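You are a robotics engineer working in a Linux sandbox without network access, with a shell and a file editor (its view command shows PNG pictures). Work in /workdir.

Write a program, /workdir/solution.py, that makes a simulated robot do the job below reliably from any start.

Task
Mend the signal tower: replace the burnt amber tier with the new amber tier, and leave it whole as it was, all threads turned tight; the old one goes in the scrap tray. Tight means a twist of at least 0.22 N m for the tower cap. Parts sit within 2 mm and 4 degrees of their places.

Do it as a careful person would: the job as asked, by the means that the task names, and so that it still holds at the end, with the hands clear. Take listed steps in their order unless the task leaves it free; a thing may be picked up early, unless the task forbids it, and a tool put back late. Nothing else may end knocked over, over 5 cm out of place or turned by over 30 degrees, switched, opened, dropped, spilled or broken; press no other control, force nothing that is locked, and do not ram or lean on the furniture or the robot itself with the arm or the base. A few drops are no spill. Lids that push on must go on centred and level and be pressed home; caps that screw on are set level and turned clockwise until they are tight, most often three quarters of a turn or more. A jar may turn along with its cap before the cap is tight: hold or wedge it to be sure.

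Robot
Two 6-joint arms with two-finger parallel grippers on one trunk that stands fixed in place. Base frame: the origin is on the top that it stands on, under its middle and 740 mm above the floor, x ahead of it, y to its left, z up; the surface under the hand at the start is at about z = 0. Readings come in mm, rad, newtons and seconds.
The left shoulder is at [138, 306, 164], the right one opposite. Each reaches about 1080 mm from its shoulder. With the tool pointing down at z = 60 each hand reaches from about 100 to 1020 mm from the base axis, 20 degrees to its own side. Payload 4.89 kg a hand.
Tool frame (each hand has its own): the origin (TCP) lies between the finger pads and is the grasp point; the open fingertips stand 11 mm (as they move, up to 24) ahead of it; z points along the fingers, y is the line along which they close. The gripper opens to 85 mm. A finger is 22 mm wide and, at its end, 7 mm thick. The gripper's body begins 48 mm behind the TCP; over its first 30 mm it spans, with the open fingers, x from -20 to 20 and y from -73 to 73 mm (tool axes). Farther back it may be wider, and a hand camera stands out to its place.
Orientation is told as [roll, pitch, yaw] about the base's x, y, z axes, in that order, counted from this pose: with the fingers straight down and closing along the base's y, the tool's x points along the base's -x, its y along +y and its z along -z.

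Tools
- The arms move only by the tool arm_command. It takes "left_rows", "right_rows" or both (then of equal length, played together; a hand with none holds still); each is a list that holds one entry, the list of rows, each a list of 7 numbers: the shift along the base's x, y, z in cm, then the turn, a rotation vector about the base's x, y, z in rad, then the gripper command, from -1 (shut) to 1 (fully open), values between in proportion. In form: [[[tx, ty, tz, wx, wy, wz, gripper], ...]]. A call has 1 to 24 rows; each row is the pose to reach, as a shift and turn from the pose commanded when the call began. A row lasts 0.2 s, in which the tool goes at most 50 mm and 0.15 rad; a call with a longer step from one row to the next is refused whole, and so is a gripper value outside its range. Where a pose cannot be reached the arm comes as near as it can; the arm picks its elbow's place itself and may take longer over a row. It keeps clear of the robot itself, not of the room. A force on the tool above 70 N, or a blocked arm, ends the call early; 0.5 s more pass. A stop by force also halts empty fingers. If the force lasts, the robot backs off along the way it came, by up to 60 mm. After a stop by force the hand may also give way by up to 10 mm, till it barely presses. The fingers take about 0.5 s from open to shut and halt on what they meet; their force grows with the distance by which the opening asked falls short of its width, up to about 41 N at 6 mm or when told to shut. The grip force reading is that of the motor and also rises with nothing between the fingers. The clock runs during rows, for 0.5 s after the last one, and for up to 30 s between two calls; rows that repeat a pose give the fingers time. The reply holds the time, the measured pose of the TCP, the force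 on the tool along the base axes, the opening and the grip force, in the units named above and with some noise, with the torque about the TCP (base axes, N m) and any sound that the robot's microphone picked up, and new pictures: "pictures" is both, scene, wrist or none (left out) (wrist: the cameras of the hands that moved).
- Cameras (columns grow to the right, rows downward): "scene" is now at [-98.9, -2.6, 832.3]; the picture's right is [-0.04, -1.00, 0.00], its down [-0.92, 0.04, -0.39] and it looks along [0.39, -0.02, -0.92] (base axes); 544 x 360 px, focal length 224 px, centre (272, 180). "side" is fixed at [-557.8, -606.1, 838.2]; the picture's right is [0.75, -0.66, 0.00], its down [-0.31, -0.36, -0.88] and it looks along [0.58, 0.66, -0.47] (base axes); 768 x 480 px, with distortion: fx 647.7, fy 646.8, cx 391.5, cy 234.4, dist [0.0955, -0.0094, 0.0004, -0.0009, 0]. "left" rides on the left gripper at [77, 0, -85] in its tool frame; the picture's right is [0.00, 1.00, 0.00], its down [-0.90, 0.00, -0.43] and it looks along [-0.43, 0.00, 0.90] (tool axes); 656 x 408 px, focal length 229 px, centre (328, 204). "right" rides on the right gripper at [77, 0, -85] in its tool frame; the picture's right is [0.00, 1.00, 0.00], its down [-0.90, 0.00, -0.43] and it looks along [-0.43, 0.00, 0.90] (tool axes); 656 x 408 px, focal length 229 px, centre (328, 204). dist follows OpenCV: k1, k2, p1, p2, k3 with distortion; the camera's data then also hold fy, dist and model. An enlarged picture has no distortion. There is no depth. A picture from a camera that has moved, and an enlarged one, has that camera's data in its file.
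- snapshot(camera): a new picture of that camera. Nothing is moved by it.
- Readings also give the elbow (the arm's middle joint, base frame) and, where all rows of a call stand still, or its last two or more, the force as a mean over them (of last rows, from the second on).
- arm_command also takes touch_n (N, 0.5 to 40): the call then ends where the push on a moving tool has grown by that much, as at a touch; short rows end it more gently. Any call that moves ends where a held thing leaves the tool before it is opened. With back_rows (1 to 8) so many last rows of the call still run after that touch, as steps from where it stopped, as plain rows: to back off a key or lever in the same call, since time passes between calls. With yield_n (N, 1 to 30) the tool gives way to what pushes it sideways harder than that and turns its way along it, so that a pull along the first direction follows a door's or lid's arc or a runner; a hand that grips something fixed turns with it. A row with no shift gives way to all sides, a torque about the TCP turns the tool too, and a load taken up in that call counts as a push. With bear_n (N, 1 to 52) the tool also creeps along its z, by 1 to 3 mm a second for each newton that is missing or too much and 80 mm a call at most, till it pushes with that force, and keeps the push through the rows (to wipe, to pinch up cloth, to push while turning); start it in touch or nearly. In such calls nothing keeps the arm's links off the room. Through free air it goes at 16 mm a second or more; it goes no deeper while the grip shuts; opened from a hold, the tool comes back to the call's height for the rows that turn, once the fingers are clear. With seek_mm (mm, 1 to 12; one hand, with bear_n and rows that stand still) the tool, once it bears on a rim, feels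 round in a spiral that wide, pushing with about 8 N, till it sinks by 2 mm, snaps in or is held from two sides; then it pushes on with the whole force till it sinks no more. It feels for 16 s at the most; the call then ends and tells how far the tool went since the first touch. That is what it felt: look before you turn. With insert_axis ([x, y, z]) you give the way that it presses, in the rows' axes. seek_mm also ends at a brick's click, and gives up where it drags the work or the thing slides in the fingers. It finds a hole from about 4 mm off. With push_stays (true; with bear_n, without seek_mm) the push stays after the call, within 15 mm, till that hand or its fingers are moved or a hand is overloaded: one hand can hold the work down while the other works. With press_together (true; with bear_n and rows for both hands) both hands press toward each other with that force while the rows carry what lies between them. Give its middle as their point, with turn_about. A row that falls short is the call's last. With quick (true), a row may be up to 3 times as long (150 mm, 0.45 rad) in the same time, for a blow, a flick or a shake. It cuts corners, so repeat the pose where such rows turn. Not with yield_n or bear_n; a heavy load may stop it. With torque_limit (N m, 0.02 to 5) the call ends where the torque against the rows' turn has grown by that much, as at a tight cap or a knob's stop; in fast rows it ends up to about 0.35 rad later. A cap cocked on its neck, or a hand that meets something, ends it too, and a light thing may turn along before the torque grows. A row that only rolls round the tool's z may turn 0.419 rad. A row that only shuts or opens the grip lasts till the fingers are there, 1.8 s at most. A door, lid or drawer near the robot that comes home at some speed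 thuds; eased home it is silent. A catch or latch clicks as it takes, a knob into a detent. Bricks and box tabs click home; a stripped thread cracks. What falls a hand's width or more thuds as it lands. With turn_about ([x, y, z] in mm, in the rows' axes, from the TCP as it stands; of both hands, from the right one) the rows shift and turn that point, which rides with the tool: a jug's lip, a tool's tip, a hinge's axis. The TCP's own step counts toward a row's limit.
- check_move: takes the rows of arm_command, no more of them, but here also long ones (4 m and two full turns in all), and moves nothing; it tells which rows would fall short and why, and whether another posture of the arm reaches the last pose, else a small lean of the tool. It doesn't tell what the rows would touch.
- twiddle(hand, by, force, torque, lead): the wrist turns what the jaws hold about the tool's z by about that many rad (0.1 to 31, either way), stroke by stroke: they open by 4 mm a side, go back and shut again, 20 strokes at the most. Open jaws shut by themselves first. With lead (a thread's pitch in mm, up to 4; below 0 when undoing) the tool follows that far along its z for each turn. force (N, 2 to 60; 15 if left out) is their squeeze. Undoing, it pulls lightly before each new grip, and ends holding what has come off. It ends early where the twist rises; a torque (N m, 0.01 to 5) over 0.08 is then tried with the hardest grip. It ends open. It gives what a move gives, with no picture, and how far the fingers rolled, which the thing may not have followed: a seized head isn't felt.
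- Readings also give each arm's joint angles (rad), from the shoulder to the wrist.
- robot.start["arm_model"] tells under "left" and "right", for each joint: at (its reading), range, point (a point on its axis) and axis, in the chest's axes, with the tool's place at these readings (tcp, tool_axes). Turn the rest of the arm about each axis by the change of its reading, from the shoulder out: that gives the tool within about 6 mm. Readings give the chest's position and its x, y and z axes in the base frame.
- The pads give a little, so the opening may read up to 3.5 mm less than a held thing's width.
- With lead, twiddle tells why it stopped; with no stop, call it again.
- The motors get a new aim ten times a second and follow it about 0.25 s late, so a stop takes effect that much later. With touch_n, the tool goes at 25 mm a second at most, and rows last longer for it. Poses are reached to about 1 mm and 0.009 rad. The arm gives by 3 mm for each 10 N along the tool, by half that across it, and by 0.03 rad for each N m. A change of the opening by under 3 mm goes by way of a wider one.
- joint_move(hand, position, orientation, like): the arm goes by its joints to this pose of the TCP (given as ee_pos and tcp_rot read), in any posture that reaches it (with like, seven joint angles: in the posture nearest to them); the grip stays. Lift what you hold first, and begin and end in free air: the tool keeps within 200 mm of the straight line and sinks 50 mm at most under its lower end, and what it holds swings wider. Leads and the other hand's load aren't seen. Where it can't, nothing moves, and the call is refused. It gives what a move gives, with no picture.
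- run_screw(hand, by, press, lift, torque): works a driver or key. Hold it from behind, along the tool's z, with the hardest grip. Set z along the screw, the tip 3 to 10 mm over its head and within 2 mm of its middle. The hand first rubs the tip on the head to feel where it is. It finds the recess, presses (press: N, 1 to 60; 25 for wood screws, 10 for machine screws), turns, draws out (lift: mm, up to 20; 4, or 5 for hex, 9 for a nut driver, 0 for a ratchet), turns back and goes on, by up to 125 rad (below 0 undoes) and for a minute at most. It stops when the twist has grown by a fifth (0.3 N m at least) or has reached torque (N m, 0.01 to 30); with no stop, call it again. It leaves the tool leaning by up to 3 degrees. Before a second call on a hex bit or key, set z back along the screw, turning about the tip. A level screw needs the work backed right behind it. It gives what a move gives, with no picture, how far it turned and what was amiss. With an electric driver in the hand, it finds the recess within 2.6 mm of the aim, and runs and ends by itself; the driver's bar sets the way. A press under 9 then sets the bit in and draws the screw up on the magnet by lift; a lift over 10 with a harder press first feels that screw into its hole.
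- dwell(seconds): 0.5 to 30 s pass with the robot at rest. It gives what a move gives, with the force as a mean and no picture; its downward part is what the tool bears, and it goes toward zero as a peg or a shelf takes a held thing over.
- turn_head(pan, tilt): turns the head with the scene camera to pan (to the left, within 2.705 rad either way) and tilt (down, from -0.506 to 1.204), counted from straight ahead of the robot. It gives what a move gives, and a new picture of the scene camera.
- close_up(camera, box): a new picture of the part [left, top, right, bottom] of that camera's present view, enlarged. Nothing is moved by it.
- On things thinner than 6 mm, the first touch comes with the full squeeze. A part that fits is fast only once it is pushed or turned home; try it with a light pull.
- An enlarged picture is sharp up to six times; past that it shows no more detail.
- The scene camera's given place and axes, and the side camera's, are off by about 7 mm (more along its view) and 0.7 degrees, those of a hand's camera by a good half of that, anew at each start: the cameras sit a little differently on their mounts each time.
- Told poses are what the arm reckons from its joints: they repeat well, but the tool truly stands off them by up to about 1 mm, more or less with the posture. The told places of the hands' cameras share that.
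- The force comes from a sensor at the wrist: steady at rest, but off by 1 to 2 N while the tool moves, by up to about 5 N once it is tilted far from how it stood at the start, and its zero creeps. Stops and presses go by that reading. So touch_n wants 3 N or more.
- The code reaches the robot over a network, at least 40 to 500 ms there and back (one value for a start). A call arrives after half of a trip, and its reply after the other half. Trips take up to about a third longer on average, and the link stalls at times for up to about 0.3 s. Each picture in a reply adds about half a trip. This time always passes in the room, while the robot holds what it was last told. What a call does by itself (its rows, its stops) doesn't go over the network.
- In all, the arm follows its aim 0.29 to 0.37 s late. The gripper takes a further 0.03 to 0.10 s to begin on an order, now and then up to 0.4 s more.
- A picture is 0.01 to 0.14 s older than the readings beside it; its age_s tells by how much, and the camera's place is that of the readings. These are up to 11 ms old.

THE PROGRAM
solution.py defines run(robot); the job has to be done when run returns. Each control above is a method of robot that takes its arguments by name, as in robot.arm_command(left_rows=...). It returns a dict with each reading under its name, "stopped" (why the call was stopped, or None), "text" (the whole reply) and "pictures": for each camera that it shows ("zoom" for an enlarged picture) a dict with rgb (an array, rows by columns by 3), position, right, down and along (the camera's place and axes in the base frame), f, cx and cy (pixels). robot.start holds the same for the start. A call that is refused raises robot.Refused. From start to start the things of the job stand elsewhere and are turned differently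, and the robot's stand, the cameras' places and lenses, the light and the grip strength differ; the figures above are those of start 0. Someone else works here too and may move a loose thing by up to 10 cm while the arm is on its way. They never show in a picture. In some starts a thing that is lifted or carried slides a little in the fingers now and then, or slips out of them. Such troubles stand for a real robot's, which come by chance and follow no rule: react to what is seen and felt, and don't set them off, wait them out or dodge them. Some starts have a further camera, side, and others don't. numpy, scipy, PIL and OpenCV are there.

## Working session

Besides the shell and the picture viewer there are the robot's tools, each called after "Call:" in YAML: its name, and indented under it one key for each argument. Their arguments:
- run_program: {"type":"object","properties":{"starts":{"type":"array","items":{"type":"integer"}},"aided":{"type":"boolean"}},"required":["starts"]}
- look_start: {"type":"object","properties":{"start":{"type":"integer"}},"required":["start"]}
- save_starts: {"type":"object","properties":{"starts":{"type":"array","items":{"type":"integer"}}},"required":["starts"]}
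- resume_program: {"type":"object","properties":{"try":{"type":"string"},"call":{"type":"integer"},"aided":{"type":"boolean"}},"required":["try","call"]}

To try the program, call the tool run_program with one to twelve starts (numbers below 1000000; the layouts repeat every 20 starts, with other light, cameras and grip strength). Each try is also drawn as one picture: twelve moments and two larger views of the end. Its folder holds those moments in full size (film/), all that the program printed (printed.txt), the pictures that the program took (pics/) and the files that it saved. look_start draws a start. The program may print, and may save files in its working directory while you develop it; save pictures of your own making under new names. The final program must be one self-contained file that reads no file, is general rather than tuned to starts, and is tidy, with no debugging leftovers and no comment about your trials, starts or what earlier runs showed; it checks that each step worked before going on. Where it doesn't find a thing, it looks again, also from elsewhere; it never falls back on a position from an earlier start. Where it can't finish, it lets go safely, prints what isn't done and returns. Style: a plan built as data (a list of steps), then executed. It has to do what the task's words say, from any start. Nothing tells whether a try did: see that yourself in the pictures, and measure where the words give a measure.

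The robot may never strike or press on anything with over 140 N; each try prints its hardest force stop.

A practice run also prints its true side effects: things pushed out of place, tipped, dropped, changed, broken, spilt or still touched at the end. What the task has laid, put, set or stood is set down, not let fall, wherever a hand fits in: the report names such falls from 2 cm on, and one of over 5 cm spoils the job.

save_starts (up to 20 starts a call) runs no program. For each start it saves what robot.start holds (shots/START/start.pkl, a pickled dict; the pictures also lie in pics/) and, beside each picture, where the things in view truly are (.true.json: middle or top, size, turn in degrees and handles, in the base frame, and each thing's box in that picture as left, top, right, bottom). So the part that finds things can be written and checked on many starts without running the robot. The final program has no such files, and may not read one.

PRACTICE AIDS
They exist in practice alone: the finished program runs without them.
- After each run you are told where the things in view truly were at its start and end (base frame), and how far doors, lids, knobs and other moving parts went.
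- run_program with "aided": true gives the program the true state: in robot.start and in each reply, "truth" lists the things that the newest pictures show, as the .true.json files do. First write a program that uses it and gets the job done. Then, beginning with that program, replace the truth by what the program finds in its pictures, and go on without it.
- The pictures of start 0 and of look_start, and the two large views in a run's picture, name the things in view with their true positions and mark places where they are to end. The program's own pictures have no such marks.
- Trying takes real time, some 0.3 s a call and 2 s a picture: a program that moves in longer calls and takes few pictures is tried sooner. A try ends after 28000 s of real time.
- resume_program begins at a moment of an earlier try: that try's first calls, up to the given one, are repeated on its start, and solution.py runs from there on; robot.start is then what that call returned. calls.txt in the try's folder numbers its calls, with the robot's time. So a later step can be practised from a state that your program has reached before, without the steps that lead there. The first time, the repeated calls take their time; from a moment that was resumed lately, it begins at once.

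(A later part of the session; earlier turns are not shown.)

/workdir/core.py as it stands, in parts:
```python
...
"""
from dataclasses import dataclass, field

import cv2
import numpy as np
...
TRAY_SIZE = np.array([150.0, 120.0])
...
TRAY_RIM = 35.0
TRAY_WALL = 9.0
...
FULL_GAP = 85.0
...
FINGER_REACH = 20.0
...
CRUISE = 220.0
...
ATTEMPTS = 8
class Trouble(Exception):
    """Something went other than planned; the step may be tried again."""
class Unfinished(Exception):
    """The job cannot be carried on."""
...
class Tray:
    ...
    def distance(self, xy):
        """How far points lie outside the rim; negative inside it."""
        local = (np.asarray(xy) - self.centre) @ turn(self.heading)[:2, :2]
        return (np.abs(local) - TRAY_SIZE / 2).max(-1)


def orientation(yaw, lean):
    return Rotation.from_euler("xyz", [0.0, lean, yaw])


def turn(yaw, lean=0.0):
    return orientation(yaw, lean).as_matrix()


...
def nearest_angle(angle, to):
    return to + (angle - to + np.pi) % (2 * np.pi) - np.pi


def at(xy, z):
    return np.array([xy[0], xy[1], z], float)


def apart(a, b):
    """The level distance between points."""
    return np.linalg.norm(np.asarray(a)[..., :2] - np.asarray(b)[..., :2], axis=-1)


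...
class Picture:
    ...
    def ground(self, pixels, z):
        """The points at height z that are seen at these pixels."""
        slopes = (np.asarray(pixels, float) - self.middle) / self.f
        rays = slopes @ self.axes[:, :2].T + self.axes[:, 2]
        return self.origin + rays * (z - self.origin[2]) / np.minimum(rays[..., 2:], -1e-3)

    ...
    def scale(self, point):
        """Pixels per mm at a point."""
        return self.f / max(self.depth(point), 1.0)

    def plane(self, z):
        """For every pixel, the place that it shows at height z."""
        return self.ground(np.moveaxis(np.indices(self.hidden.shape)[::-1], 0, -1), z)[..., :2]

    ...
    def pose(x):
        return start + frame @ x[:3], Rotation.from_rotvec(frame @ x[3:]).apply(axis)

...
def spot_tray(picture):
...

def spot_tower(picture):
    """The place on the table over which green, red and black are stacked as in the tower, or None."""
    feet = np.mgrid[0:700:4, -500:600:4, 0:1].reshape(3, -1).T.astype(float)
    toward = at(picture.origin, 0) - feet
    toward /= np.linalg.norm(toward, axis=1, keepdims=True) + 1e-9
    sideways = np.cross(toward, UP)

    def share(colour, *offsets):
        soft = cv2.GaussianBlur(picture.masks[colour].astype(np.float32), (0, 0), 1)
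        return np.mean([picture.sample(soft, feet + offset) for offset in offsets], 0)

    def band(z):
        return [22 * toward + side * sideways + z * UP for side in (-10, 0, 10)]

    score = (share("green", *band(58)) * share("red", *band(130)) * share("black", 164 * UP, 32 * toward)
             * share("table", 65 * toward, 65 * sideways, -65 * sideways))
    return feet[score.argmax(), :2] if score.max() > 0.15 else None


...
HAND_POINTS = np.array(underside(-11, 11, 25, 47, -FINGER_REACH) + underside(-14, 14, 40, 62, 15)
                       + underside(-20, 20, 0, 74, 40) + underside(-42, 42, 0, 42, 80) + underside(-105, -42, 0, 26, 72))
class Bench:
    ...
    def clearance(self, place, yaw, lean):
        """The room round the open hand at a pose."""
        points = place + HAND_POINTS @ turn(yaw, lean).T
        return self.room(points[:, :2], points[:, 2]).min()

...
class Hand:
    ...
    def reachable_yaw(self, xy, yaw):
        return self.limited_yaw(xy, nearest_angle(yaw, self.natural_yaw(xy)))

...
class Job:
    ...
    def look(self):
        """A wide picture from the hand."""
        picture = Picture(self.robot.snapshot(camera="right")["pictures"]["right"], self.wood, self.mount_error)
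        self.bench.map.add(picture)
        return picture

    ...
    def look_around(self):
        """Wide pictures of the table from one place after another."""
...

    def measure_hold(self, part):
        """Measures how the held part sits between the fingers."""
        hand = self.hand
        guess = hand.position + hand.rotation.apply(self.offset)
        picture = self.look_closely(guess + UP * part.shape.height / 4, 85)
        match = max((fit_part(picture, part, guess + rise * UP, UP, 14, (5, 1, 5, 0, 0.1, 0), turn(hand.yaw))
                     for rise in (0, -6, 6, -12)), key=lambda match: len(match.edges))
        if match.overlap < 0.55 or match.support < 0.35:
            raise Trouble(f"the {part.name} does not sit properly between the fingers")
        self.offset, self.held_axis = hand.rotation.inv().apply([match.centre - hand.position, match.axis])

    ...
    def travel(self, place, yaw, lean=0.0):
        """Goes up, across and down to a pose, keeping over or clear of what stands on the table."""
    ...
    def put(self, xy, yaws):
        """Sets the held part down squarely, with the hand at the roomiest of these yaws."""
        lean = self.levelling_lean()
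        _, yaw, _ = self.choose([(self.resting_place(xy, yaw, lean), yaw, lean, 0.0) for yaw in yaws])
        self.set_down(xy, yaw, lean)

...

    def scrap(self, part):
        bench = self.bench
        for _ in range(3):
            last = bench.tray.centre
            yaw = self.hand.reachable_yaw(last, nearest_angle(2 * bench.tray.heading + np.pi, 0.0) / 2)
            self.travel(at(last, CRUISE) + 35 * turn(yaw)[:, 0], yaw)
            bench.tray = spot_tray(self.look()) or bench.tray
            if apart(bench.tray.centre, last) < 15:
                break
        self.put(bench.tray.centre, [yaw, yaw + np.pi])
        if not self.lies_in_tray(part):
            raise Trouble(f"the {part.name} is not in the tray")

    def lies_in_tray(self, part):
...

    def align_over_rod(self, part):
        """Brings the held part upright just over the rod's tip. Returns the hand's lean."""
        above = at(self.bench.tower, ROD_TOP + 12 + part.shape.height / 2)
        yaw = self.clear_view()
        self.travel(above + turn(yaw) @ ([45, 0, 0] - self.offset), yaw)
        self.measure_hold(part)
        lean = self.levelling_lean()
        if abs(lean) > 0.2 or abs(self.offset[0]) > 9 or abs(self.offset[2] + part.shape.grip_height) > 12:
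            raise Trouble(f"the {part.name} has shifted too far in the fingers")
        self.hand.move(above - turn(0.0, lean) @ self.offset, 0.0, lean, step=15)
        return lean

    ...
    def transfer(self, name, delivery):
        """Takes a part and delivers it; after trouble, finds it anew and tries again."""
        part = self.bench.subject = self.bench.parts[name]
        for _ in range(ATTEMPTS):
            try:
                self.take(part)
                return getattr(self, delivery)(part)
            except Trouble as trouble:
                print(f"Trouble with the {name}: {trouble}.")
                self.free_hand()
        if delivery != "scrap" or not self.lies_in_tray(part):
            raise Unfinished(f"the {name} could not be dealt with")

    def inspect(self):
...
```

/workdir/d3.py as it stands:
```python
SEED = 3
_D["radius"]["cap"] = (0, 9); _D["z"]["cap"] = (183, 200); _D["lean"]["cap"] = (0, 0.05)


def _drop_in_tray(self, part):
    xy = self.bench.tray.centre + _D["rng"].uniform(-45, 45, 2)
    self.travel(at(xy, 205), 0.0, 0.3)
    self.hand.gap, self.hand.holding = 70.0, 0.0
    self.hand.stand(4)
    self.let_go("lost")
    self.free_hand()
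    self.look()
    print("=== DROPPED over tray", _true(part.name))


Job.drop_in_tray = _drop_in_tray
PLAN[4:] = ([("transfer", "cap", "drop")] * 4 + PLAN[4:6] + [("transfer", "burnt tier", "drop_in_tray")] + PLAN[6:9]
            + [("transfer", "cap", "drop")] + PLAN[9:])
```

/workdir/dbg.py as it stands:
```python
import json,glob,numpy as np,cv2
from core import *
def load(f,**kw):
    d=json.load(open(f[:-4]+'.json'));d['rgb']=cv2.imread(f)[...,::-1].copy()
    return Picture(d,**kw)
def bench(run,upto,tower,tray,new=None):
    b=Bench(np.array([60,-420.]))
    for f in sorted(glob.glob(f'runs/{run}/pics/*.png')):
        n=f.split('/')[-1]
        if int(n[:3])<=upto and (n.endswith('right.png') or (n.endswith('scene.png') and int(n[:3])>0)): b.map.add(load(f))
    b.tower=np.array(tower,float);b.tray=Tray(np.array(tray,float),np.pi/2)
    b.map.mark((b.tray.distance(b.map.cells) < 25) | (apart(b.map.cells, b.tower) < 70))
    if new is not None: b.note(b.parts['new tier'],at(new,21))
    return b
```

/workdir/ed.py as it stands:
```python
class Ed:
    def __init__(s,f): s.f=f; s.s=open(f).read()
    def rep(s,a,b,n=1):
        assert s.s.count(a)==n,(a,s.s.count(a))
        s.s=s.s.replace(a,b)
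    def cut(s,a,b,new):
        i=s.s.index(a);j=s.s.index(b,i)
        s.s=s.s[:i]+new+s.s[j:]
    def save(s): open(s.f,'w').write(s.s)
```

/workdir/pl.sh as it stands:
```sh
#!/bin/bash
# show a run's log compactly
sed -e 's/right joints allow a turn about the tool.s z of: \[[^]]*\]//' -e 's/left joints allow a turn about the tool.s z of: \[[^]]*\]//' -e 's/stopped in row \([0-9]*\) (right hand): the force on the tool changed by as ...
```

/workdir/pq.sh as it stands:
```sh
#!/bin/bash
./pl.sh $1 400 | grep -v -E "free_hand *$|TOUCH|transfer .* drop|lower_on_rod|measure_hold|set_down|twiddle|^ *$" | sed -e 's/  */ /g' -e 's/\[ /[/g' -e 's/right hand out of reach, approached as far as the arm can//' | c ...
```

```bash
cd /workdir && for s in 1 13 7; do echo ==== $s; ./pq.sh 023_start$s 200 | awk '/DROPPED over tray/{f=1} f' | head -40; done; ls runs/023_start1/film
```

```text
==== 1
=== DROPPED over tray ([128.0, -236.0, 21.0], 180)
[234 t611] transfer burnt tier scrap
 #252 arm_command [131.7 -234.5 100.2] F [0.7, -0.3, 0.2] gap 71.9 : row 1 (row 1: the arm would meet the robot's body; short by 3.0 mm and 0.0 rad)
 [253 t647] sight burnt tier [138.7 -230.1] -> True ([128.8, -236.8, 20.3]), [0., 0., -100.]), 'z 100 yaw -0.26', ([128.0, -236.0, 21.0], 180))
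 [255 t647] turn_over burnt tier -> False 
 [297 t647] fetch burnt tier [[132.6, -233. , 41.2]), (0.7853981633974483), 0.25]
 [298 t675] grasp burnt tier [[132.6, -233. , 41.2]), (0.7853981633974483), 0.25]
 [320 t727] sight burnt tier [519.8 -269.9] -> True ([519.9, -270.6, 20.6]), [0., 0., -100.]), 'z 100 yaw 0.00', ([520.0, -270.0, 21.0], 180))
 [323 t732] grasp burnt tier ([518.8 -268.8 24.5], 2.094, 0.960) 49.600
 [337 t771] turn_over burnt tier -> True 
 [342 t782] sight burnt tier [520.4 -270.9] -> True ([517.4, -273.1, 24. ]), [-48., 88., 0.]), 'z 100 yaw 0.00', ([518.0, -272.0, 24.0], 90))
 [345 t787] grasp burnt tier ([515.3 -269.1 26.8], 2.070, 0.960) 49.600
 [359 t827] turn_over burnt tier -> True 
 [364 t837] sight burnt tier [517.6 -273.2] -> True ([517.8, -273.6, 20.8]), [0., 0., 100.]), 'z 100 yaw 0.00', ([518.0, -273.0, 21.0], 0))
 [365 t837] grasp burnt tier [[517.8, -273.6, 42.3]), (0.0), 0.0] 49.600
 [383 t877] lies_in_tray burnt tier -> False (Tray(centre=[276.8, -242.5]), heading=(1.570202441871809)), ([278.0, -242.0, 21.0], 0))
Trouble with the burnt tier: the burnt tier is not in the tray.
 [388 t885] sight burnt tier [277.6 -242.2] -> True ([277.3, -242.9, 21.3]), [0., 0., 100.]), 'z 100 yaw 0.00', ([278.0, -242.0, 21.0], 0))
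 [389 t885] grasp burnt tier [[277.3, -242.9, 42.8]), (0.0), 0.0] 49.600
 [407 t924] lies_in_tray burnt tier -> False (Tray(centre=[276.8, -242.5]), heading=(1.570202441871809)), ([278.0, -243.0, 21.0], 0))
Trouble with the burnt tier: the burnt tier is not in the tray.
 [412 t932] sight burnt tier [277.1 -242.6] -> True ([277.5, -243.1, 21.3]), [0., 0., 100.]), 'z 100 yaw 0.00', ([278.0, -243.0, 21.0], 0))
 [413 t932] grasp burnt tier [[277.5, -243.1, 42.8]), (0.0), 0.0] 49.600
 [431 t971] lies_in_tray burnt tier -> False (Tray(centre=[276.8, -242.5]), heading=(1.570202441871809)), ([277.0, -243.0, 21.0], 0))
Trouble with the burnt tier: the burnt tier is not in the tray.
 [436 t979] sight burnt tier [277.1 -242.5] -> True ([277.2, -242.9, 21.2]), [0., 0., 100.]), 'z 100 yaw 0.00', ([277.0, -243.0, 21.0], 0))
 [437 t979] grasp burnt tier [[277.2, -242.9, 42.7]), (0.0), 0.0] 49.600
 [455 t1016] lies_in_tray burnt tier -> False (Tray(centre=[276.8, -242.5]), heading=(1.570202441871809)), ([277.0, -243.0, 21.0], 0))
Trouble with the burnt tier: the burnt tier is not in the tray.
 [460 t1023] sight burnt tier [277. -242.5] -> True ([276.7, -243.1, 21.2]), [0., 0., 100.]), 'z 100 yaw 0.00', ([277.0, -243.0, 21.0], 0))
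 [461 t1023] grasp burnt tier [[276.7, -243.1, 42.7]), (0.0), 0.0] 49.600
 [479 t1061] lies_in_tray burnt tier -> False (Tray(centre=[276.8, -242.5]), heading=(1.570202441871809)), ([277.0, -243.0, 21.0], 0))
Trouble with the burnt tier: the burnt tier is not in the tray.
 [484 t1069] sight burnt tier [277. -242.6] -> True ([277.1, -242.8, 21.2]), [0., 0., 100.]), 'z 100 yaw 0.00', ([277.0, -243.0, 21.0], 0))
 [485 t1069] grasp burnt tier [[277.1, -242.8, 42.7]), (0.0), 0.0] 49.600
 [503 t1108] lies_in_tray burnt tier -> False (Tray(centre=[276.8, -242.5]), heading=(1.570202441871809)), ([277.0, -243.0, 21.0], 0))
Trouble with the burnt tier: the burnt tier is not in the tray.
 [508 t1115] sight burnt tier [276.8 -242.9] -> True ([276.9, -243.2, 21.1]), [0., 0., 100.]), 'z 100 yaw 0.00', ([277.0, -243.0, 21.0], 0))
 [509 t1115] grasp burnt tier [[276.9, -243.2, 42.6]), (0.0), 0.0] 49.600
 [527 t1154] lies_in_tray burnt tier -> False (Tray(centre=[276.8, -242.5]), heading=(1.570202441871809)), ([277.0, -243.0, 21.0], 0))
==== 13
=== DROPPED over tray ([286.0, -276.0, 25.0], 180)
[150 t398] transfer burnt tier scrap
 [159 t413] sight burnt tier [283.7 -277.7] -> True ([285.8, -275.8, 24.9]), [0., 0., -100.]), 'z 100 yaw -1.57', ([286.0, -276.0, 25.0], 180))
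 [160 t413] turn_over burnt tier -> False 
 [161 t413] fetch burnt tier [[285.8, -275.8, 46.4]), (-1.5710000000000002), 0.0]
 [162 t418] grasp burnt tier [[285.8, -275.8, 46.4]), (-1.5710000000000002), 0.0]
 [180 t457] sight burnt tier [520.5 -209.8] -> True ([524.5, -207.4, 23.4]), [0., 0., -100.]), 'z 100 yaw 0.00', ([524.0, -207.0, 25.0], 180))
 [183 t462] grasp burnt tier ([525.1 -209.4 24.5], -1.309, 0.960) 49.600
 [197 t504] turn_over burnt tier -> True 
 [204 t515] sight burnt tier [525. -206.7] -> True ([532.7, -221.2, 23.5]), [0., 0., -100.]), 'z 100 yaw 0.00', ([533.0, -221.0, 25.0], 180))
 [207 t520] grasp burnt tier ([533.3 -223.2 24.5], -1.309, 0.960) 49.600
 [221 t562] turn_over burnt tier -> True 
 [228 t574] sight burnt tier [533.2 -220.6] -> True ([540.1, -235. , 23.5]), [0., 0., -100.]), 'z 100 yaw 0.00', ([540.0, -235.0, 25.0], 180))
 [231 t578] grasp burnt tier ([540.6 -237.1 24.5], -1.309, 0.960) 49.600
 [245 t618] turn_over burnt tier -> True 
 [253 t630] sight burnt tier [540.7 -234.9] -> True ([549.7, -254.9, 23.8]), [0., 0., -100.]), 'z 100 yaw 0.00', ([550.0, -255.0, 25.0], 180))
 [256 t635] grasp burnt tier ([550.3 -257. 24.5], -1.309, 0.960) 49.600
Trouble with the burnt tier: the fingers met something over the burnt tier.
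 [268 t663] sight burnt tier [549.7 -254.9] -> True ([550.5, -256.1, 23.5]), [0., 0., -100.]), 'z 100 yaw -0.79', ([550.0, -255.0, 25.0], 180))
 [271 t668] grasp burnt tier ([551. -258.2 24.5], -1.309, 0.960) 49.600
Trouble with the burnt tier: the fingers met something over the burnt tier.
 [283 t697] sight burnt tier [550.5 -256.1] -> True ([551.3, -254.9, 23.2]), [0., 0., -100.]), 'z 100 yaw 0.79', ([551.0, -256.0, 25.0], 180))
 [286 t702] grasp burnt tier ([551.8 -257. 24.5], -1.309, 0.960) 49.600
Trouble with the burnt tier: the fingers met something over the burnt tier.
 [298 t730] sight burnt tier [551.3 -254.9] -> True ([550.8, -256.3, 24.1]), [0., 0., -100.]), 'z 100 yaw -1.57', ([551.0, -256.0, 25.0], 180))
 [301 t735] grasp burnt tier ([551.4 -258.3 24.5], -1.309, 0.960) 49.600
Trouble with the burnt tier: the fingers met something over the burnt tier.
 [314 t766] sight burnt tier [550.8 -256.3] -> True ([551.2, -254.4, 22.9]), [0., 0., -100.]), 'z 100 yaw 1.57', ([552.0, -256.0, 25.0], 180))
 [317 t771] grasp burnt tier ([551.8 -256.5 24.5], -1.309, 0.960) 49.600
Trouble with the burnt tier: the fingers met something over the burnt tier.
 [330 t804] sight burnt tier [551.2 -254.4] -> True ([551.2, -256.3, 24. ]), [0., 0., -100.]), 'z 100 yaw -2.36', ([552.0, -256.0, 25.0], 180))
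 [333 t809] grasp burnt tier ([551.7 -258.3 24.5], -1.309, 0.960) 49.600
Trouble with the burnt tier: the fingers met something over the burnt tier.
 [348 t839] sight burnt tier [551.2 -256.3] -> True ([552.6, -256. , 23.8]), [0., 0., -100.]), 'z 100 yaw -0.00', ([552.0, -256.0, 25.0], 180))
 [351 t844] grasp burnt tier ([553.1 -258.1 24.5], -1.309, 0.960) 49.600
Trouble with the burnt tier: the fingers met something over the burnt tier.
 [366 t873] sight burnt tier [552.6 -256. ] -> True ([552.6, -257. , 23.6]), [0., 0., -100.]), 'z 100 yaw -0.79', ([553.0, -256.0, 25.0], 180))
 [369 t878] grasp burnt tier ([553.1 -259. 24.5], -1.309, 0.960) 49.600
Trouble with the burnt tier: the fingers met something over the burnt tier.
 [379 t903] lies_in_tray burnt tier -> True (Tray(centre=[558.7, -210.6]), heading=(1.7817750609204979)), ([553.0, -256.0, 25.0], 180))
==== 7
=== DROPPED over tray ([293.0, -243.0, 29.0], 90)
[260 t582] transfer burnt tier scrap
 [270 t595] sight burnt tier [296. -255.5] -> True ([294.6, -242.8, 29. ]), [-32., -95., 0.]), 'z 100 yaw 0.00', ([293.0, -243.0, 29.0], 90))
 [271 t595] turn_over burnt tier -> False 
 [272 t595] fetch burnt tier [[294.6, -242.8, 31. ]), (-0.32126338782278285), 0.0]
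 [273 t599] grasp burnt tier [[294.6, -242.8, 31. ]), (-0.32126338782278285), 0.0]
 [293 t636] sight burnt tier [520.3 -270. ] -> True ([524.8, -269.2, 24.6]), [27., -96., 0.]), 'z 100 yaw 0.00', ([524.0, -269.0, 25.0], 90))
 [296 t640] grasp burnt tier ([526. -273.6 26.8], -1.296, 0.960) 49.600
 [310 t673] turn_over burnt tier -> True 
 [315 t681] sight burnt tier [524.8 -269.3] -> True ([525.1, -268.7, 20.6]), [0., 0., 100.]), 'z 100 yaw -0.00', ([524.0, -269.0, 21.0], 0))
 [316 t681] grasp burnt tier [[525.1, -268.7, 42.1]), (0.0), 0.0] 49.600
 [332 t711] lies_in_tray burnt tier -> True (Tray(centre=[270.8, -250.3]), heading=(1.6110365618691285)), ([270.0, -250.0, 25.0], 0))
[332 t711] transfer new tier stack
 [336 t717] sight new tier [211. 212.5] -> True ([211.2, 211. , 20.9]), [0., 0., 100.]), 'z 100 yaw 0.00', ([210.0, 211.0, 21.0], 0))
 [337 t717] grasp new tier [[211.2, 211. , 42.4]), (0.0), 0.0] 49.600
 [353 t753] on_tower new tier -> Match([276.1 0.6 91. ] ax [-0. -0. 100.] ov 0.88 sup 1.61) ([275.0, 0.0, 91.0], 0)
[353 t753] transfer red tier stack
 [358 t758] sight red tier [290.5 135.1] -> True ([290.7, 135.5, 20.8]), [0., 0., 100.]), 'z 100 yaw -0.00', ([290.0, 135.0, 21.0], 0))
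 [359 t758] grasp red tier [[290.7, 135.5, 42.3]), (0.0), 0.0] 49.600
 [374 t790] on_tower red tier -> Match([276.2 0.4 126.8] ax [-0. -0. 100.] ov 0.90 sup 1.73) ([275.0, 0.0, 127.0], 0)
 [379 t796] sight cap [380.3 -84.6] -> True ([380.3, -84.2, 8. ]), [0., 0., 100.]), 'z 100 yaw -0.00', ([379.0, -85.0, 8.0], 0))
 [380 t796] grasp cap [[380.3, -84.2, 23. ]), (0.0), 0.0] 49.700
=== DROPPED cap r 4 z 183 lean 0.03 -> ([275.0, 0.0, 159.0], 0) radial 1
[393 t822] transfer cap screw_on
 [396 t827] on_tower cap -> Match([275.6 0.2 158.7] ax [-1. 0. 100.] ov 0.97 sup 0.88) ([275.0, 0.0, 159.0], 0)
 [396 t827] grasp cap ([275.6 0.4 173.2], 0.000, 0.000) 49.700
 [421 t962] prove_twist cap -> 0.476 
 [426 t969] on_tower cap -> Match([275.6 0.1 155.7] ax [-1. 0. 100.] ov 0.97 sup 0.89) ([275.0, 0.0, 156.0], 0)
The cap bears a twist of 0.48 N m.
[426 t969] inspect 
 [429 t973] lies_in_tray burnt tier -> True (Tray(centre=[270.6, -250.7]), heading=(1.611171180501043)), ([270.0, -250.0, 25.0], 0))
The tower is mended and the burnt tier is in the scrap tray.
end 430 975.6 short 4
00_0s.png
01_22s.png
02_150s.png
03_189s.png
04_237s.png
05_296s.png
06_413s.png
07_515s.png
08_636s.png
09_785s.png
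10_1077s.png
11_1214s.png
```

View /workdir/runs/023_start1/film.png

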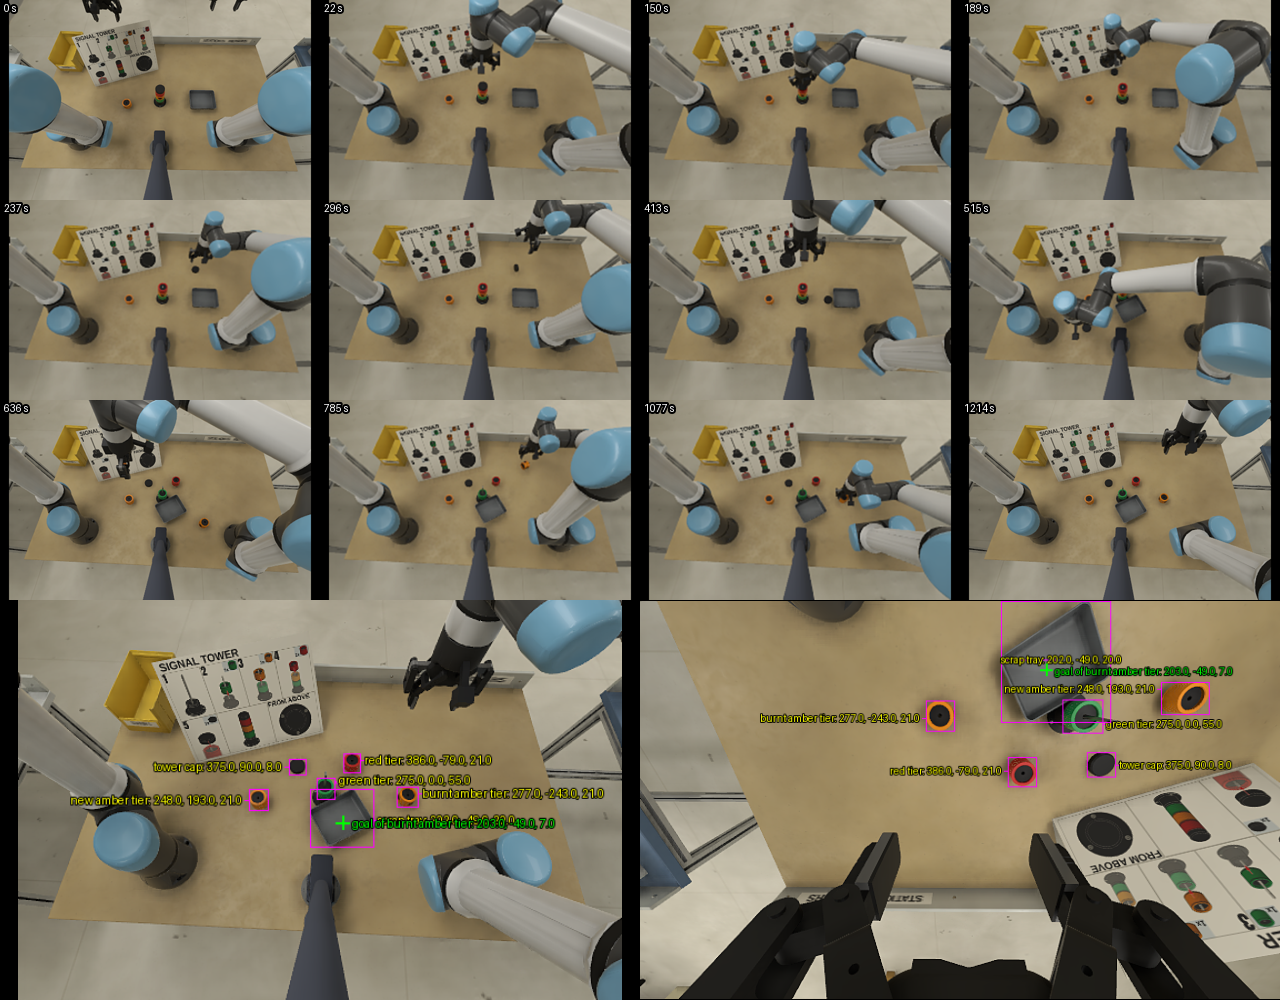

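```bash
cd /workdir && ./pl.sh 023_start1 220 | awk '/t4[01][0-9]\]/{f=1} /t6[0-9][0-9]\]/{exit} f' | head -50; grep -n "" runs/023_start1/calls.txt | sed -n 160,200p | cut -c1-200
```

```text
[142 t402] transfer cap drop
  [145 t408] on_tower cap -> None ([271.0, -155.0, 8.0], 0)
  [152 t420] sight cap [ 270.6 -149.1] -> True ([ 271.3, -155.5,    7.9]), [  0.,   0., 100.]), 'z 100 yaw 1.57', ([271.0, -155.0, 8.0], 0))
  [153 t420] grasp cap [[ 271.3, -155.5,   23. ]), (0.0), 0.0] 49.700
      #164 arm_command [267.8   0.8 196.7] F [0.4, -1.7, 1.1] gap 70.8 heard: thud
  [165 t458] free_hand 
=== DROPPED cap r 8 z 196 lean 0.04 -> ([86.0, 190.0, 8.0], 0) radial 268
[168 t462] transfer cap lay_aside
  [171 t466] on_tower cap -> None ([86.0, 190.0, 8.0], 0)
  [183 t493] sight cap [266.2 -68.6] -> False ([266.2,   0.3, 180.3]), [  5.,   1., 100.]), 'z 185 yaw -0.13', ([86.0, 190.0, 8.0], 0))
  [188 t501] sight cap [ 182.2 -126.1] -> False ([266.2,   0.3, 180.3]), [  5.,   1., 100.]), 'z 100 yaw -0.26', ([86.0, 190.0, 8.0], 0))
  [193 t511] sight cap [ 88.5 188.8] -> True ([ 86.5, 189.9,   8.1]), [  0.,   0., 100.]), 'z 100 yaw 0.00', ([86.0, 190.0, 8.0], 0))
  [194 t511] grasp cap [[ 86.5, 189.9,  23. ]), (0.0), 0.0] 49.700
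  [198 t521] set_down [375.  90.] 0.000 0.000
      #203 arm_command [375.4  90.   23.1] F [-0.1, 0.3, 0.9] gap 49.9 TOUCH row 13
[206 t542] transfer red tier lay_aside
  [209 t550] grasp red tier ([275.1  -0.6 148.5], 0.000, 0.000) 49.600
  [213 t559] set_down [385. -80.] 0.000 0.000
      #217 arm_command [385.8 -79.5  42.7] F [-0.1, -0.5, 1.1] gap 48.4 TOUCH row 13
[220 t578] transfer burnt tier drop_in_tray
  [223 t584] grasp burnt tier ([275.1  -0.6 112.5], 0.000, 0.000) 49.600
      #231 arm_command [ 287.3 -232.6  205.3] F [0.1, -1.3, 0.2] gap 70.8 heard: thud
160:160 447.9 s arm_command
161:161 449.5 s arm_command
162:162 451.2 s arm_command
163:163 453.0 s arm_command
164:164 455.2 s arm_command
165:165 457.6 s arm_command
166:166 459.4 s arm_command
167:167 461.5 s dwell
168:168 462.0 s snapshot
169:169 464.3 s arm_command
170:170 465.9 s arm_command
171:171 466.4 s close_up
172:172 467.3 s check_move
173:173 469.8 s arm_command
174:174 470.5 s snapshot
175:175 471.6 s check_move
176:176 477.7 s arm_command
177:177 479.7 s arm_command
178:178 480.3 s snapshot
179:179 481.4 s check_move
180:180 487.4 s arm_command
181:181 489.6 s arm_command
182:182 492.7 s arm_command
183:183 493.3 s close_up
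184:184 495.0 s check_move
185:185 496.9 s arm_command
186:186 498.9 s arm_command
187:187 501.2 s arm_command
188:188 501.8 s close_up
189:189 503.5 s check_move
190:190 505.8 s arm_command
191:191 508.8 s arm_command
192:192 511.1 s arm_command
193:193 511.6 s close_up
194:194 512.9 s check_move
195:195 514.5 s arm_command
196:196 519.0 s arm_command
197:197 521.0 s arm_command
198:198 521.6 s check_move
199:199 524.3 s arm_command
200:200 528.0 s arm_command
```

```bash
cd /workdir && ./pl.sh 023_start13 220 | awk '/DROPPED over tray/{f=1} f' | head -22; ls runs/023_start13/pics | tail -80 | grep png | head -5; ls runs/023_start13/pics | grep png | tr '\n' ' '; ls runs/023_start1/pics | grep png | tr '\n' ' '
```

```text
=== DROPPED over tray ([286.0, -276.0, 25.0], 180)
[150 t398] transfer burnt tier scrap
  [159 t413] sight burnt tier [ 283.7 -277.7] -> True ([ 285.8, -275.8,   24.9]), [   0.,    0., -100.]), 'z 100 yaw -1.57', ([286.0, -276.0, 25.0], 180))
  [160 t413] turn_over burnt tier -> False 
  [161 t413] fetch burnt tier [[ 285.8, -275.8,   46.4]), (-1.5710000000000002), 0.0]
    [162 t418] grasp burnt tier [[ 285.8, -275.8,   46.4]), (-1.5710000000000002), 0.0]
    [167 t432] set_down [ 520. -210.] -1.309 0.000
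      #172 arm_command [ 520.3 -209.7   55.2] F [0.5, -0.3, 0.1] gap 51.2 TOUCH row 7
  [180 t457] sight burnt tier [ 520.5 -209.8] -> True ([ 524.5, -207.4,   23.4]), [   0.,    0., -100.]), 'z 100 yaw 0.00', ([524.0, -207.0, 25.0], 180))
    [183 t462] grasp burnt tier ([ 525.1 -209.4   24.5], -1.309, 0.960) 49.600
      #188 arm_command [ 525.4 -209.7   25.8] F [-0.4, 0.8, 0.1] gap 80.4 TOUCH row 16
    [191 t490] set_down [ 524.5 -207.4] -1.309 -0.611
      #193 arm_command [ 523.4 -200.9   33.1] F [0.3, -0.1, 0.6] gap 51.2 TOUCH row 9
  [197 t504] turn_over burnt tier -> True 
  [204 t515] sight burnt tier [ 525.  -206.7] -> True ([ 532.7, -221.2,   23.5]), [   0.,    0., -100.]), 'z 100 yaw 0.00', ([533.0, -221.0, 25.0], 180))
    [207 t520] grasp burnt tier ([ 533.3 -223.2   24.5], -1.309, 0.960) 49.600
      #212 arm_command [ 533.8 -223.2   26.3] F [-0.2, 0.9, 1.0] gap 80.4 TOUCH row 16
    [215 t548] set_down [ 532.7 -221.2] -1.309 -0.611
      #217 arm_command [ 531.5 -214.4   32.6] F [0.8, -0.2, 0.4] gap 51.2 TOUCH row 11
  [221 t562] turn_over burnt tier -> True 
  [228 t574] sight burnt tier [ 533.2 -220.6] -> True ([ 540.1, -235. ,   23.5]), [   0.,    0., -100.]), 'z 100 yaw 0.00', ([540.0, -235.0, 25.0], 180))
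    [231 t578] grasp burnt tier ([ 540.6 -237.1   24.5], -1.309, 0.960) 49.600
055_right.png
060_zoom.png
076_right.png
080_zoom.png
097_right.png
000_left.png 000_right.png 000_scene.png 000_side.png 006_scene.png 009_right.png 012_zoom.png 014_zoom.png 017_zoom.png 020_zoom.png 025_right.png 047_right.png 051_zoom.png 055_right.png 060_zoom.png 076_right.png 080_zoom.png 097_right.png 100_zoom.png 117_right.png 121_zoom.png 125_right.png 131_zoom.png 176_right.png 182_right.png 186_zoom.png 209_zoom.png 233_zoom.png 235_zoom.png 259_zoom.png 261_zoom.png 285_zoom.png 288_zoom.png 304_zoom.png 320_zoom.png 336_zoom.png 353_zoom.png 370_zoom.png 388_zoom.png 407_zoom.png 421_right.png 426_zoom.png 434_zoom.png 443_zoom.png 448_zoom.png 455_zoom.png 464_zoom.png 469_zoom.png 483_right.png 486_zoom.png 494_zoom.png 517_zoom.png 520_right.png 000_left.png 000_right.png 000_scene.png 000_side.png 006_scene.png 009_right.png 012_zoom.png 014_zoom.png 017_zoom.png 020_zoom.png 026_right.png 047_right.png 051_zoom.png 054_right.png 059_zoom.png 083_zoom.png 109_zoom.png 134_zoom.png 149_right.png 153_zoom.png 168_right.png 171_zoom.png 174_right.png 179_zoom.png 197_right.png 200_zoom.png 203_right.png 207_right.png 213_zoom.png 218_zoom.png 223_zoom.png 268_right.png 272_right.png 276_right.png 279_right.png 280_scene.png 285_zoom.png 287_zoom.png 356_zoom.png 379_zoom.png 403_zoom.png 409_right.png 420_right.png 423_right.png 428_zoom.png 434_right.png 445_right.png 448_right.png 453_zoom.png 459_right.png 469_right.png 473_right.png 478_zoom.png 484_right.png 494_right.png 497_right.png 503_zoom.png 509_right.png 519_right.png 522_right.png 527_zoom.png 534_right.png 544_right.png 547_right.png 552_zoom.png 558_right.png 569_right.png 572_right.png 577_zoom.png 583_right.png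 594_right.png 597_right.png 601_right.png 604_right.png 
```

```bash
cd /workdir && cp core.py core_v5.py && python - <<'EOF'
from ed import Ed
e=Ed('core.py')
e.rep('''        """The room round the open hand at a pose."""
        points = place + HAND_POINTS @ turn(yaw, lean).T
''','''        """The room round the open hand at a pose. Fingers that have the tray's wall between them count as deep within it."""
        fingers = place + np.outer((-1, 1), turn(yaw)[:, 1]) * FULL_GAP / 2
        inside = self.tray.distance(np.vstack([fingers, place])[:, :2]) < -TRAY_WALL / 2
        if place[2] - FINGER_REACH < TRAY_RIM and inside.any() and not inside.all():
            return -TRAY_SIZE[1] / 2
        points = place + HAND_POINTS @ turn(yaw, lean).T
''')
e.rep('''def spot_tower(picture):''','''def shows_tray(picture, tray):
    """Whether the tray fills a place, with bare table along most of its rim."""
    distance = tray.distance(picture.plane(TRAY_RIM))
    within, around = (picture.masks["table"][(distance > low) & (distance < high)] for low, high in ((-25, -5), (12, 30)))
    return min(within.size, around.size) > 500 and within.mean() < 0.05 and around.mean() > 0.5


def spot_tower(picture):''')
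e.cut('''    def scrap(self, part):''','''    def align_over_rod(''','''    def scrap(self, part):
        bench = self.bench
        for _ in range(3):
            last = bench.tray.centre
            if self.view_tray(CRUISE) is None:
                raise Trouble("the scrap tray is nowhere to be seen")
            if apart(bench.tray.centre, last) < 15:
                break
        self.put(bench.tray.centre, [bench.tray.yaw(), bench.tray.yaw() + np.pi])
        if not self.lies_in_tray(part):
            raise Trouble(f"the {part.name} is not in the tray")

''')
e.rep('''    def measure_hold(self, part):''','''    def view_tray(self, height):
        """Finds the tray anew, from over its last place or else from elsewhere. Returns the picture that shows it, or None."""
        bench = self.bench
        yaw = self.hand.reachable_yaw(bench.tray.centre, bench.tray.yaw())
        self.travel(at(bench.tray.centre, height) + 35 * turn(yaw)[:, 0], yaw)
        for picture in chain([self.look()], self.look_around()):
            tray = spot_tray(picture)
            if tray is not None or shows_tray(picture, bench.tray):
                bench.tray = tray or bench.tray
                return picture
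        return None

    def lies_in_tray(self, part):
        picture, tray = self.view_tray(250.0), self.bench.tray
        if picture is None:
            return False
        seen = picture.ground(np.argwhere(picture.masks[part.colour])[:, ::-1], TRAY_RIM)
        return (tray.distance(seen[:, :2]) < 0).sum() > 600 * picture.scale(at(tray.centre, TRAY_RIM)) ** 2

    def measure_hold(self, part):''')
e.rep('''        return (np.abs(local) - TRAY_SIZE / 2).max(-1)
''','''        return (np.abs(local) - TRAY_SIZE / 2).max(-1)

    def yaw(self):
        """The hand's yaw at which its fingers open along the tray's length."""
        return nearest_angle(2 * self.heading + np.pi, 0.0) / 2
''')
e.rep('''from dataclasses import dataclass, field
''','''from dataclasses import dataclass, field
from itertools import chain
''')
e.rep('''        for _ in range(ATTEMPTS):
            try:''','''        for attempt in range(ATTEMPTS):
            try:''')
e.rep('''        if delivery != "scrap" or not self.lies_in_tray(part):
            raise Unfinished(f"the {name} could not be dealt with")
''','''            # Scrap that has fallen into the tray and cannot be taken up again stays where it is.
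            if delivery == "scrap" and attempt > 0 and self.lies_in_tray(part):
                return
        raise Unfinished(f"the {name} could not be dealt with")
''')
e.save()
EOF
python - <<'EOF'
import sys; sys.path.insert(0,'/workdir')
import os; os.chdir('/workdir')
from dbg import *
import re
# check shows_tray on saved hand pictures: true place, and shifted places
for run in ['019_start%d'%s for s in range(100,110)]:
    for f in sorted(glob.glob(f'runs/{run}/pics/*_right.png')):
        p=load(f); t=spot_tray(p)
        if t is None: continue
        print(run,f[-13:],np.round(t.centre), shows_tray(p,t), [bool(shows_tray(p,Tray(t.centre+d,t.heading))) for d in ((8,0),(15,0),(0,15),(-15,0),(30,0),(0,-60))])
EOF
```

```text
019_start100 000_right.png [281. -99.] True [True, False, False, False, False, False]
019_start100 009_right.png [280. -96.] True [True, False, False, False, False, False]
019_start100 025_right.png [282. -96.] True [True, False, False, False, False, False]
019_start100 082_right.png [280. -98.] True [True, False, False, False, False, False]
019_start100 093_right.png [280. -98.] True [True, False, False, False, False, False]
019_start100 188_right.png [279. -98.] True [True, False, False, False, False, False]
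019_start101 009_right.png [ 284. -245.] True [True, False, False, False, False, False]
019_start101 026_right.png [ 285. -246.] True [True, False, False, False, False, False]
019_start101 074_right.png [ 286. -249.] True [True, False, False, False, False, False]
019_start101 086_right.png [ 286. -249.] True [True, False, False, False, False, False]
019_start101 176_right.png [ 286. -249.] True [True, False, False, False, False, False]
019_start102 009_right.png [ 232. -245.] True [True, False, False, False, False, False]
019_start102 026_right.png [ 232. -245.] True [True, False, False, False, False, False]
019_start102 075_right.png [ 232. -247.] True [True, False, False, False, False, False]
019_start102 086_right.png [ 231. -247.] True [True, False, False, False, False, False]
019_start102 095_right.png [ 232. -245.] True [True, False, False, False, False, False]
019_start102 188_right.png [ 231. -247.] True [True, False, False, False, False, False]
019_start103 010_right.png [ 229. -195.] True [False, False, False, False, False, False]
019_start103 027_right.png [ 229. -196.] True [True, False, False, False, False, False]
019_start103 076_right.png [ 230. -199.] True [True, False, False, False, False, False]
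019_start103 088_right.png [ 230. -199.] True [True, False, False, False, False, False]
019_start103 128_right.png [ 228. -196.] True [True, False, False, False, False, False]
019_start103 233_right.png [ 230. -200.] True [True, False, False, False, False, False]
019_start104 000_right.png [ 235. -151.] True [True, False, False, False, False, False]
019_start104 009_right.png [ 234. -148.] True [True, False, False, False, False, False]
019_start104 025_right.png [ 235. -148.] True [True, False, False, False, False, False]
019_start104 030_right.png [ 228. -146.] True [False, False, False, False, False, False]
019_start104 084_right.png [ 233. -150.] True [True, False, False, False, False, False]
019_start104 096_right.png [ 233. -150.] True [True, False, False, False, False, False]
019_start104 116_right.png [ 234. -149.] True [True, False, False, False, False, False]
019_start104 142_right.png [ 234. -148.] True [True, False, False, False, False, False]
019_start104 277_right.png [ 232. -150.] True [True, False, False, False, False, False]
019_start105 009_right.png [ 332. -146.] True [True, False, False, False, False, False]
019_start105 025_right.png [ 333. -146.] True [True, False, False, False, False, False]
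019_start105 073_right.png [ 332. -149.] True [True, False, False, False, False, False]
019_start105 085_right.png [ 332. -149.] True [True, False, False, False, False, False]
019_start105 178_right.png [ 332. -150.] True [True, False, False, False, False, False]
019_start106 009_right.png [ 335. -103.] True [True, False, False, False, False, False]
019_start106 026_right.png [ 335. -103.] True [True, False, False, False, False, False]
019_start106 100_right.png [ 334. -107.] True [False, False, False, False, False, False]
019_start106 111_right.png [ 333. -107.] True [False, False, False, False, False, False]
019_start106 205_right.png [ 333. -107.] True [True, False, False, False, False, False]
019_start107 009_right.png [ 276. -250.] True [True, False, False, False, False, False]
019_start107 025_right.png [ 276. -249.] True [True, False, False, False, False, False]
019_start107 074_right.png [ 276. -250.] True [True, False, False, False, False, False]
019_start107 085_right.png [ 275. -250.] True [True, False, False, False, False, False]
019_start107 172_right.png [ 276. -250.] True [True, False, False, False, False, False]
019_start108 000_right.png [ 335. -194.] True [True, False, False, False, False, False]
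019_start108 009_right.png [ 333. -188.] True [True, False, False, False, False, False]
019_start108 025_right.png [ 333. -189.] True [False, False, False, False, False, False]
019_start108 073_right.png [ 334. -197.] True [False, False, False, False, False, False]
019_start108 085_right.png [ 332. -196.] True [True, False, False, False, False, False]
019_start108 175_right.png [ 332. -196.] True [False, False, False, False, False, False]
019_start109 009_right.png [ 278. -149.] True [True, False, False, False, False, False]
019_start109 026_right.png [ 278. -149.] True [True, False, False, False, False, False]
019_start109 077_right.png [ 278. -150.] True [True, False, False, False, False, False]
019_start109 089_right.png [ 277. -151.] True [True, False, False, False, False, False]
019_start109 197_right.png [ 277. -150.] True [True, False, False, False, False, False]
```

```bash
cd /workdir && python - <<'EOF'
from ed import Ed
e=Ed('core.py')
e.rep('''        picture, tray = self.view_tray(250.0), self.bench.tray
        if picture is None:
            return False
''','''        picture = self.view_tray(250.0)
        if picture is None:
            return False
        tray = self.bench.tray
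''')
e.save()
EOF
cat core.py tail.py scen.py d3.py > solution.py; python -c "import solution"
```

```text
(no output)
```

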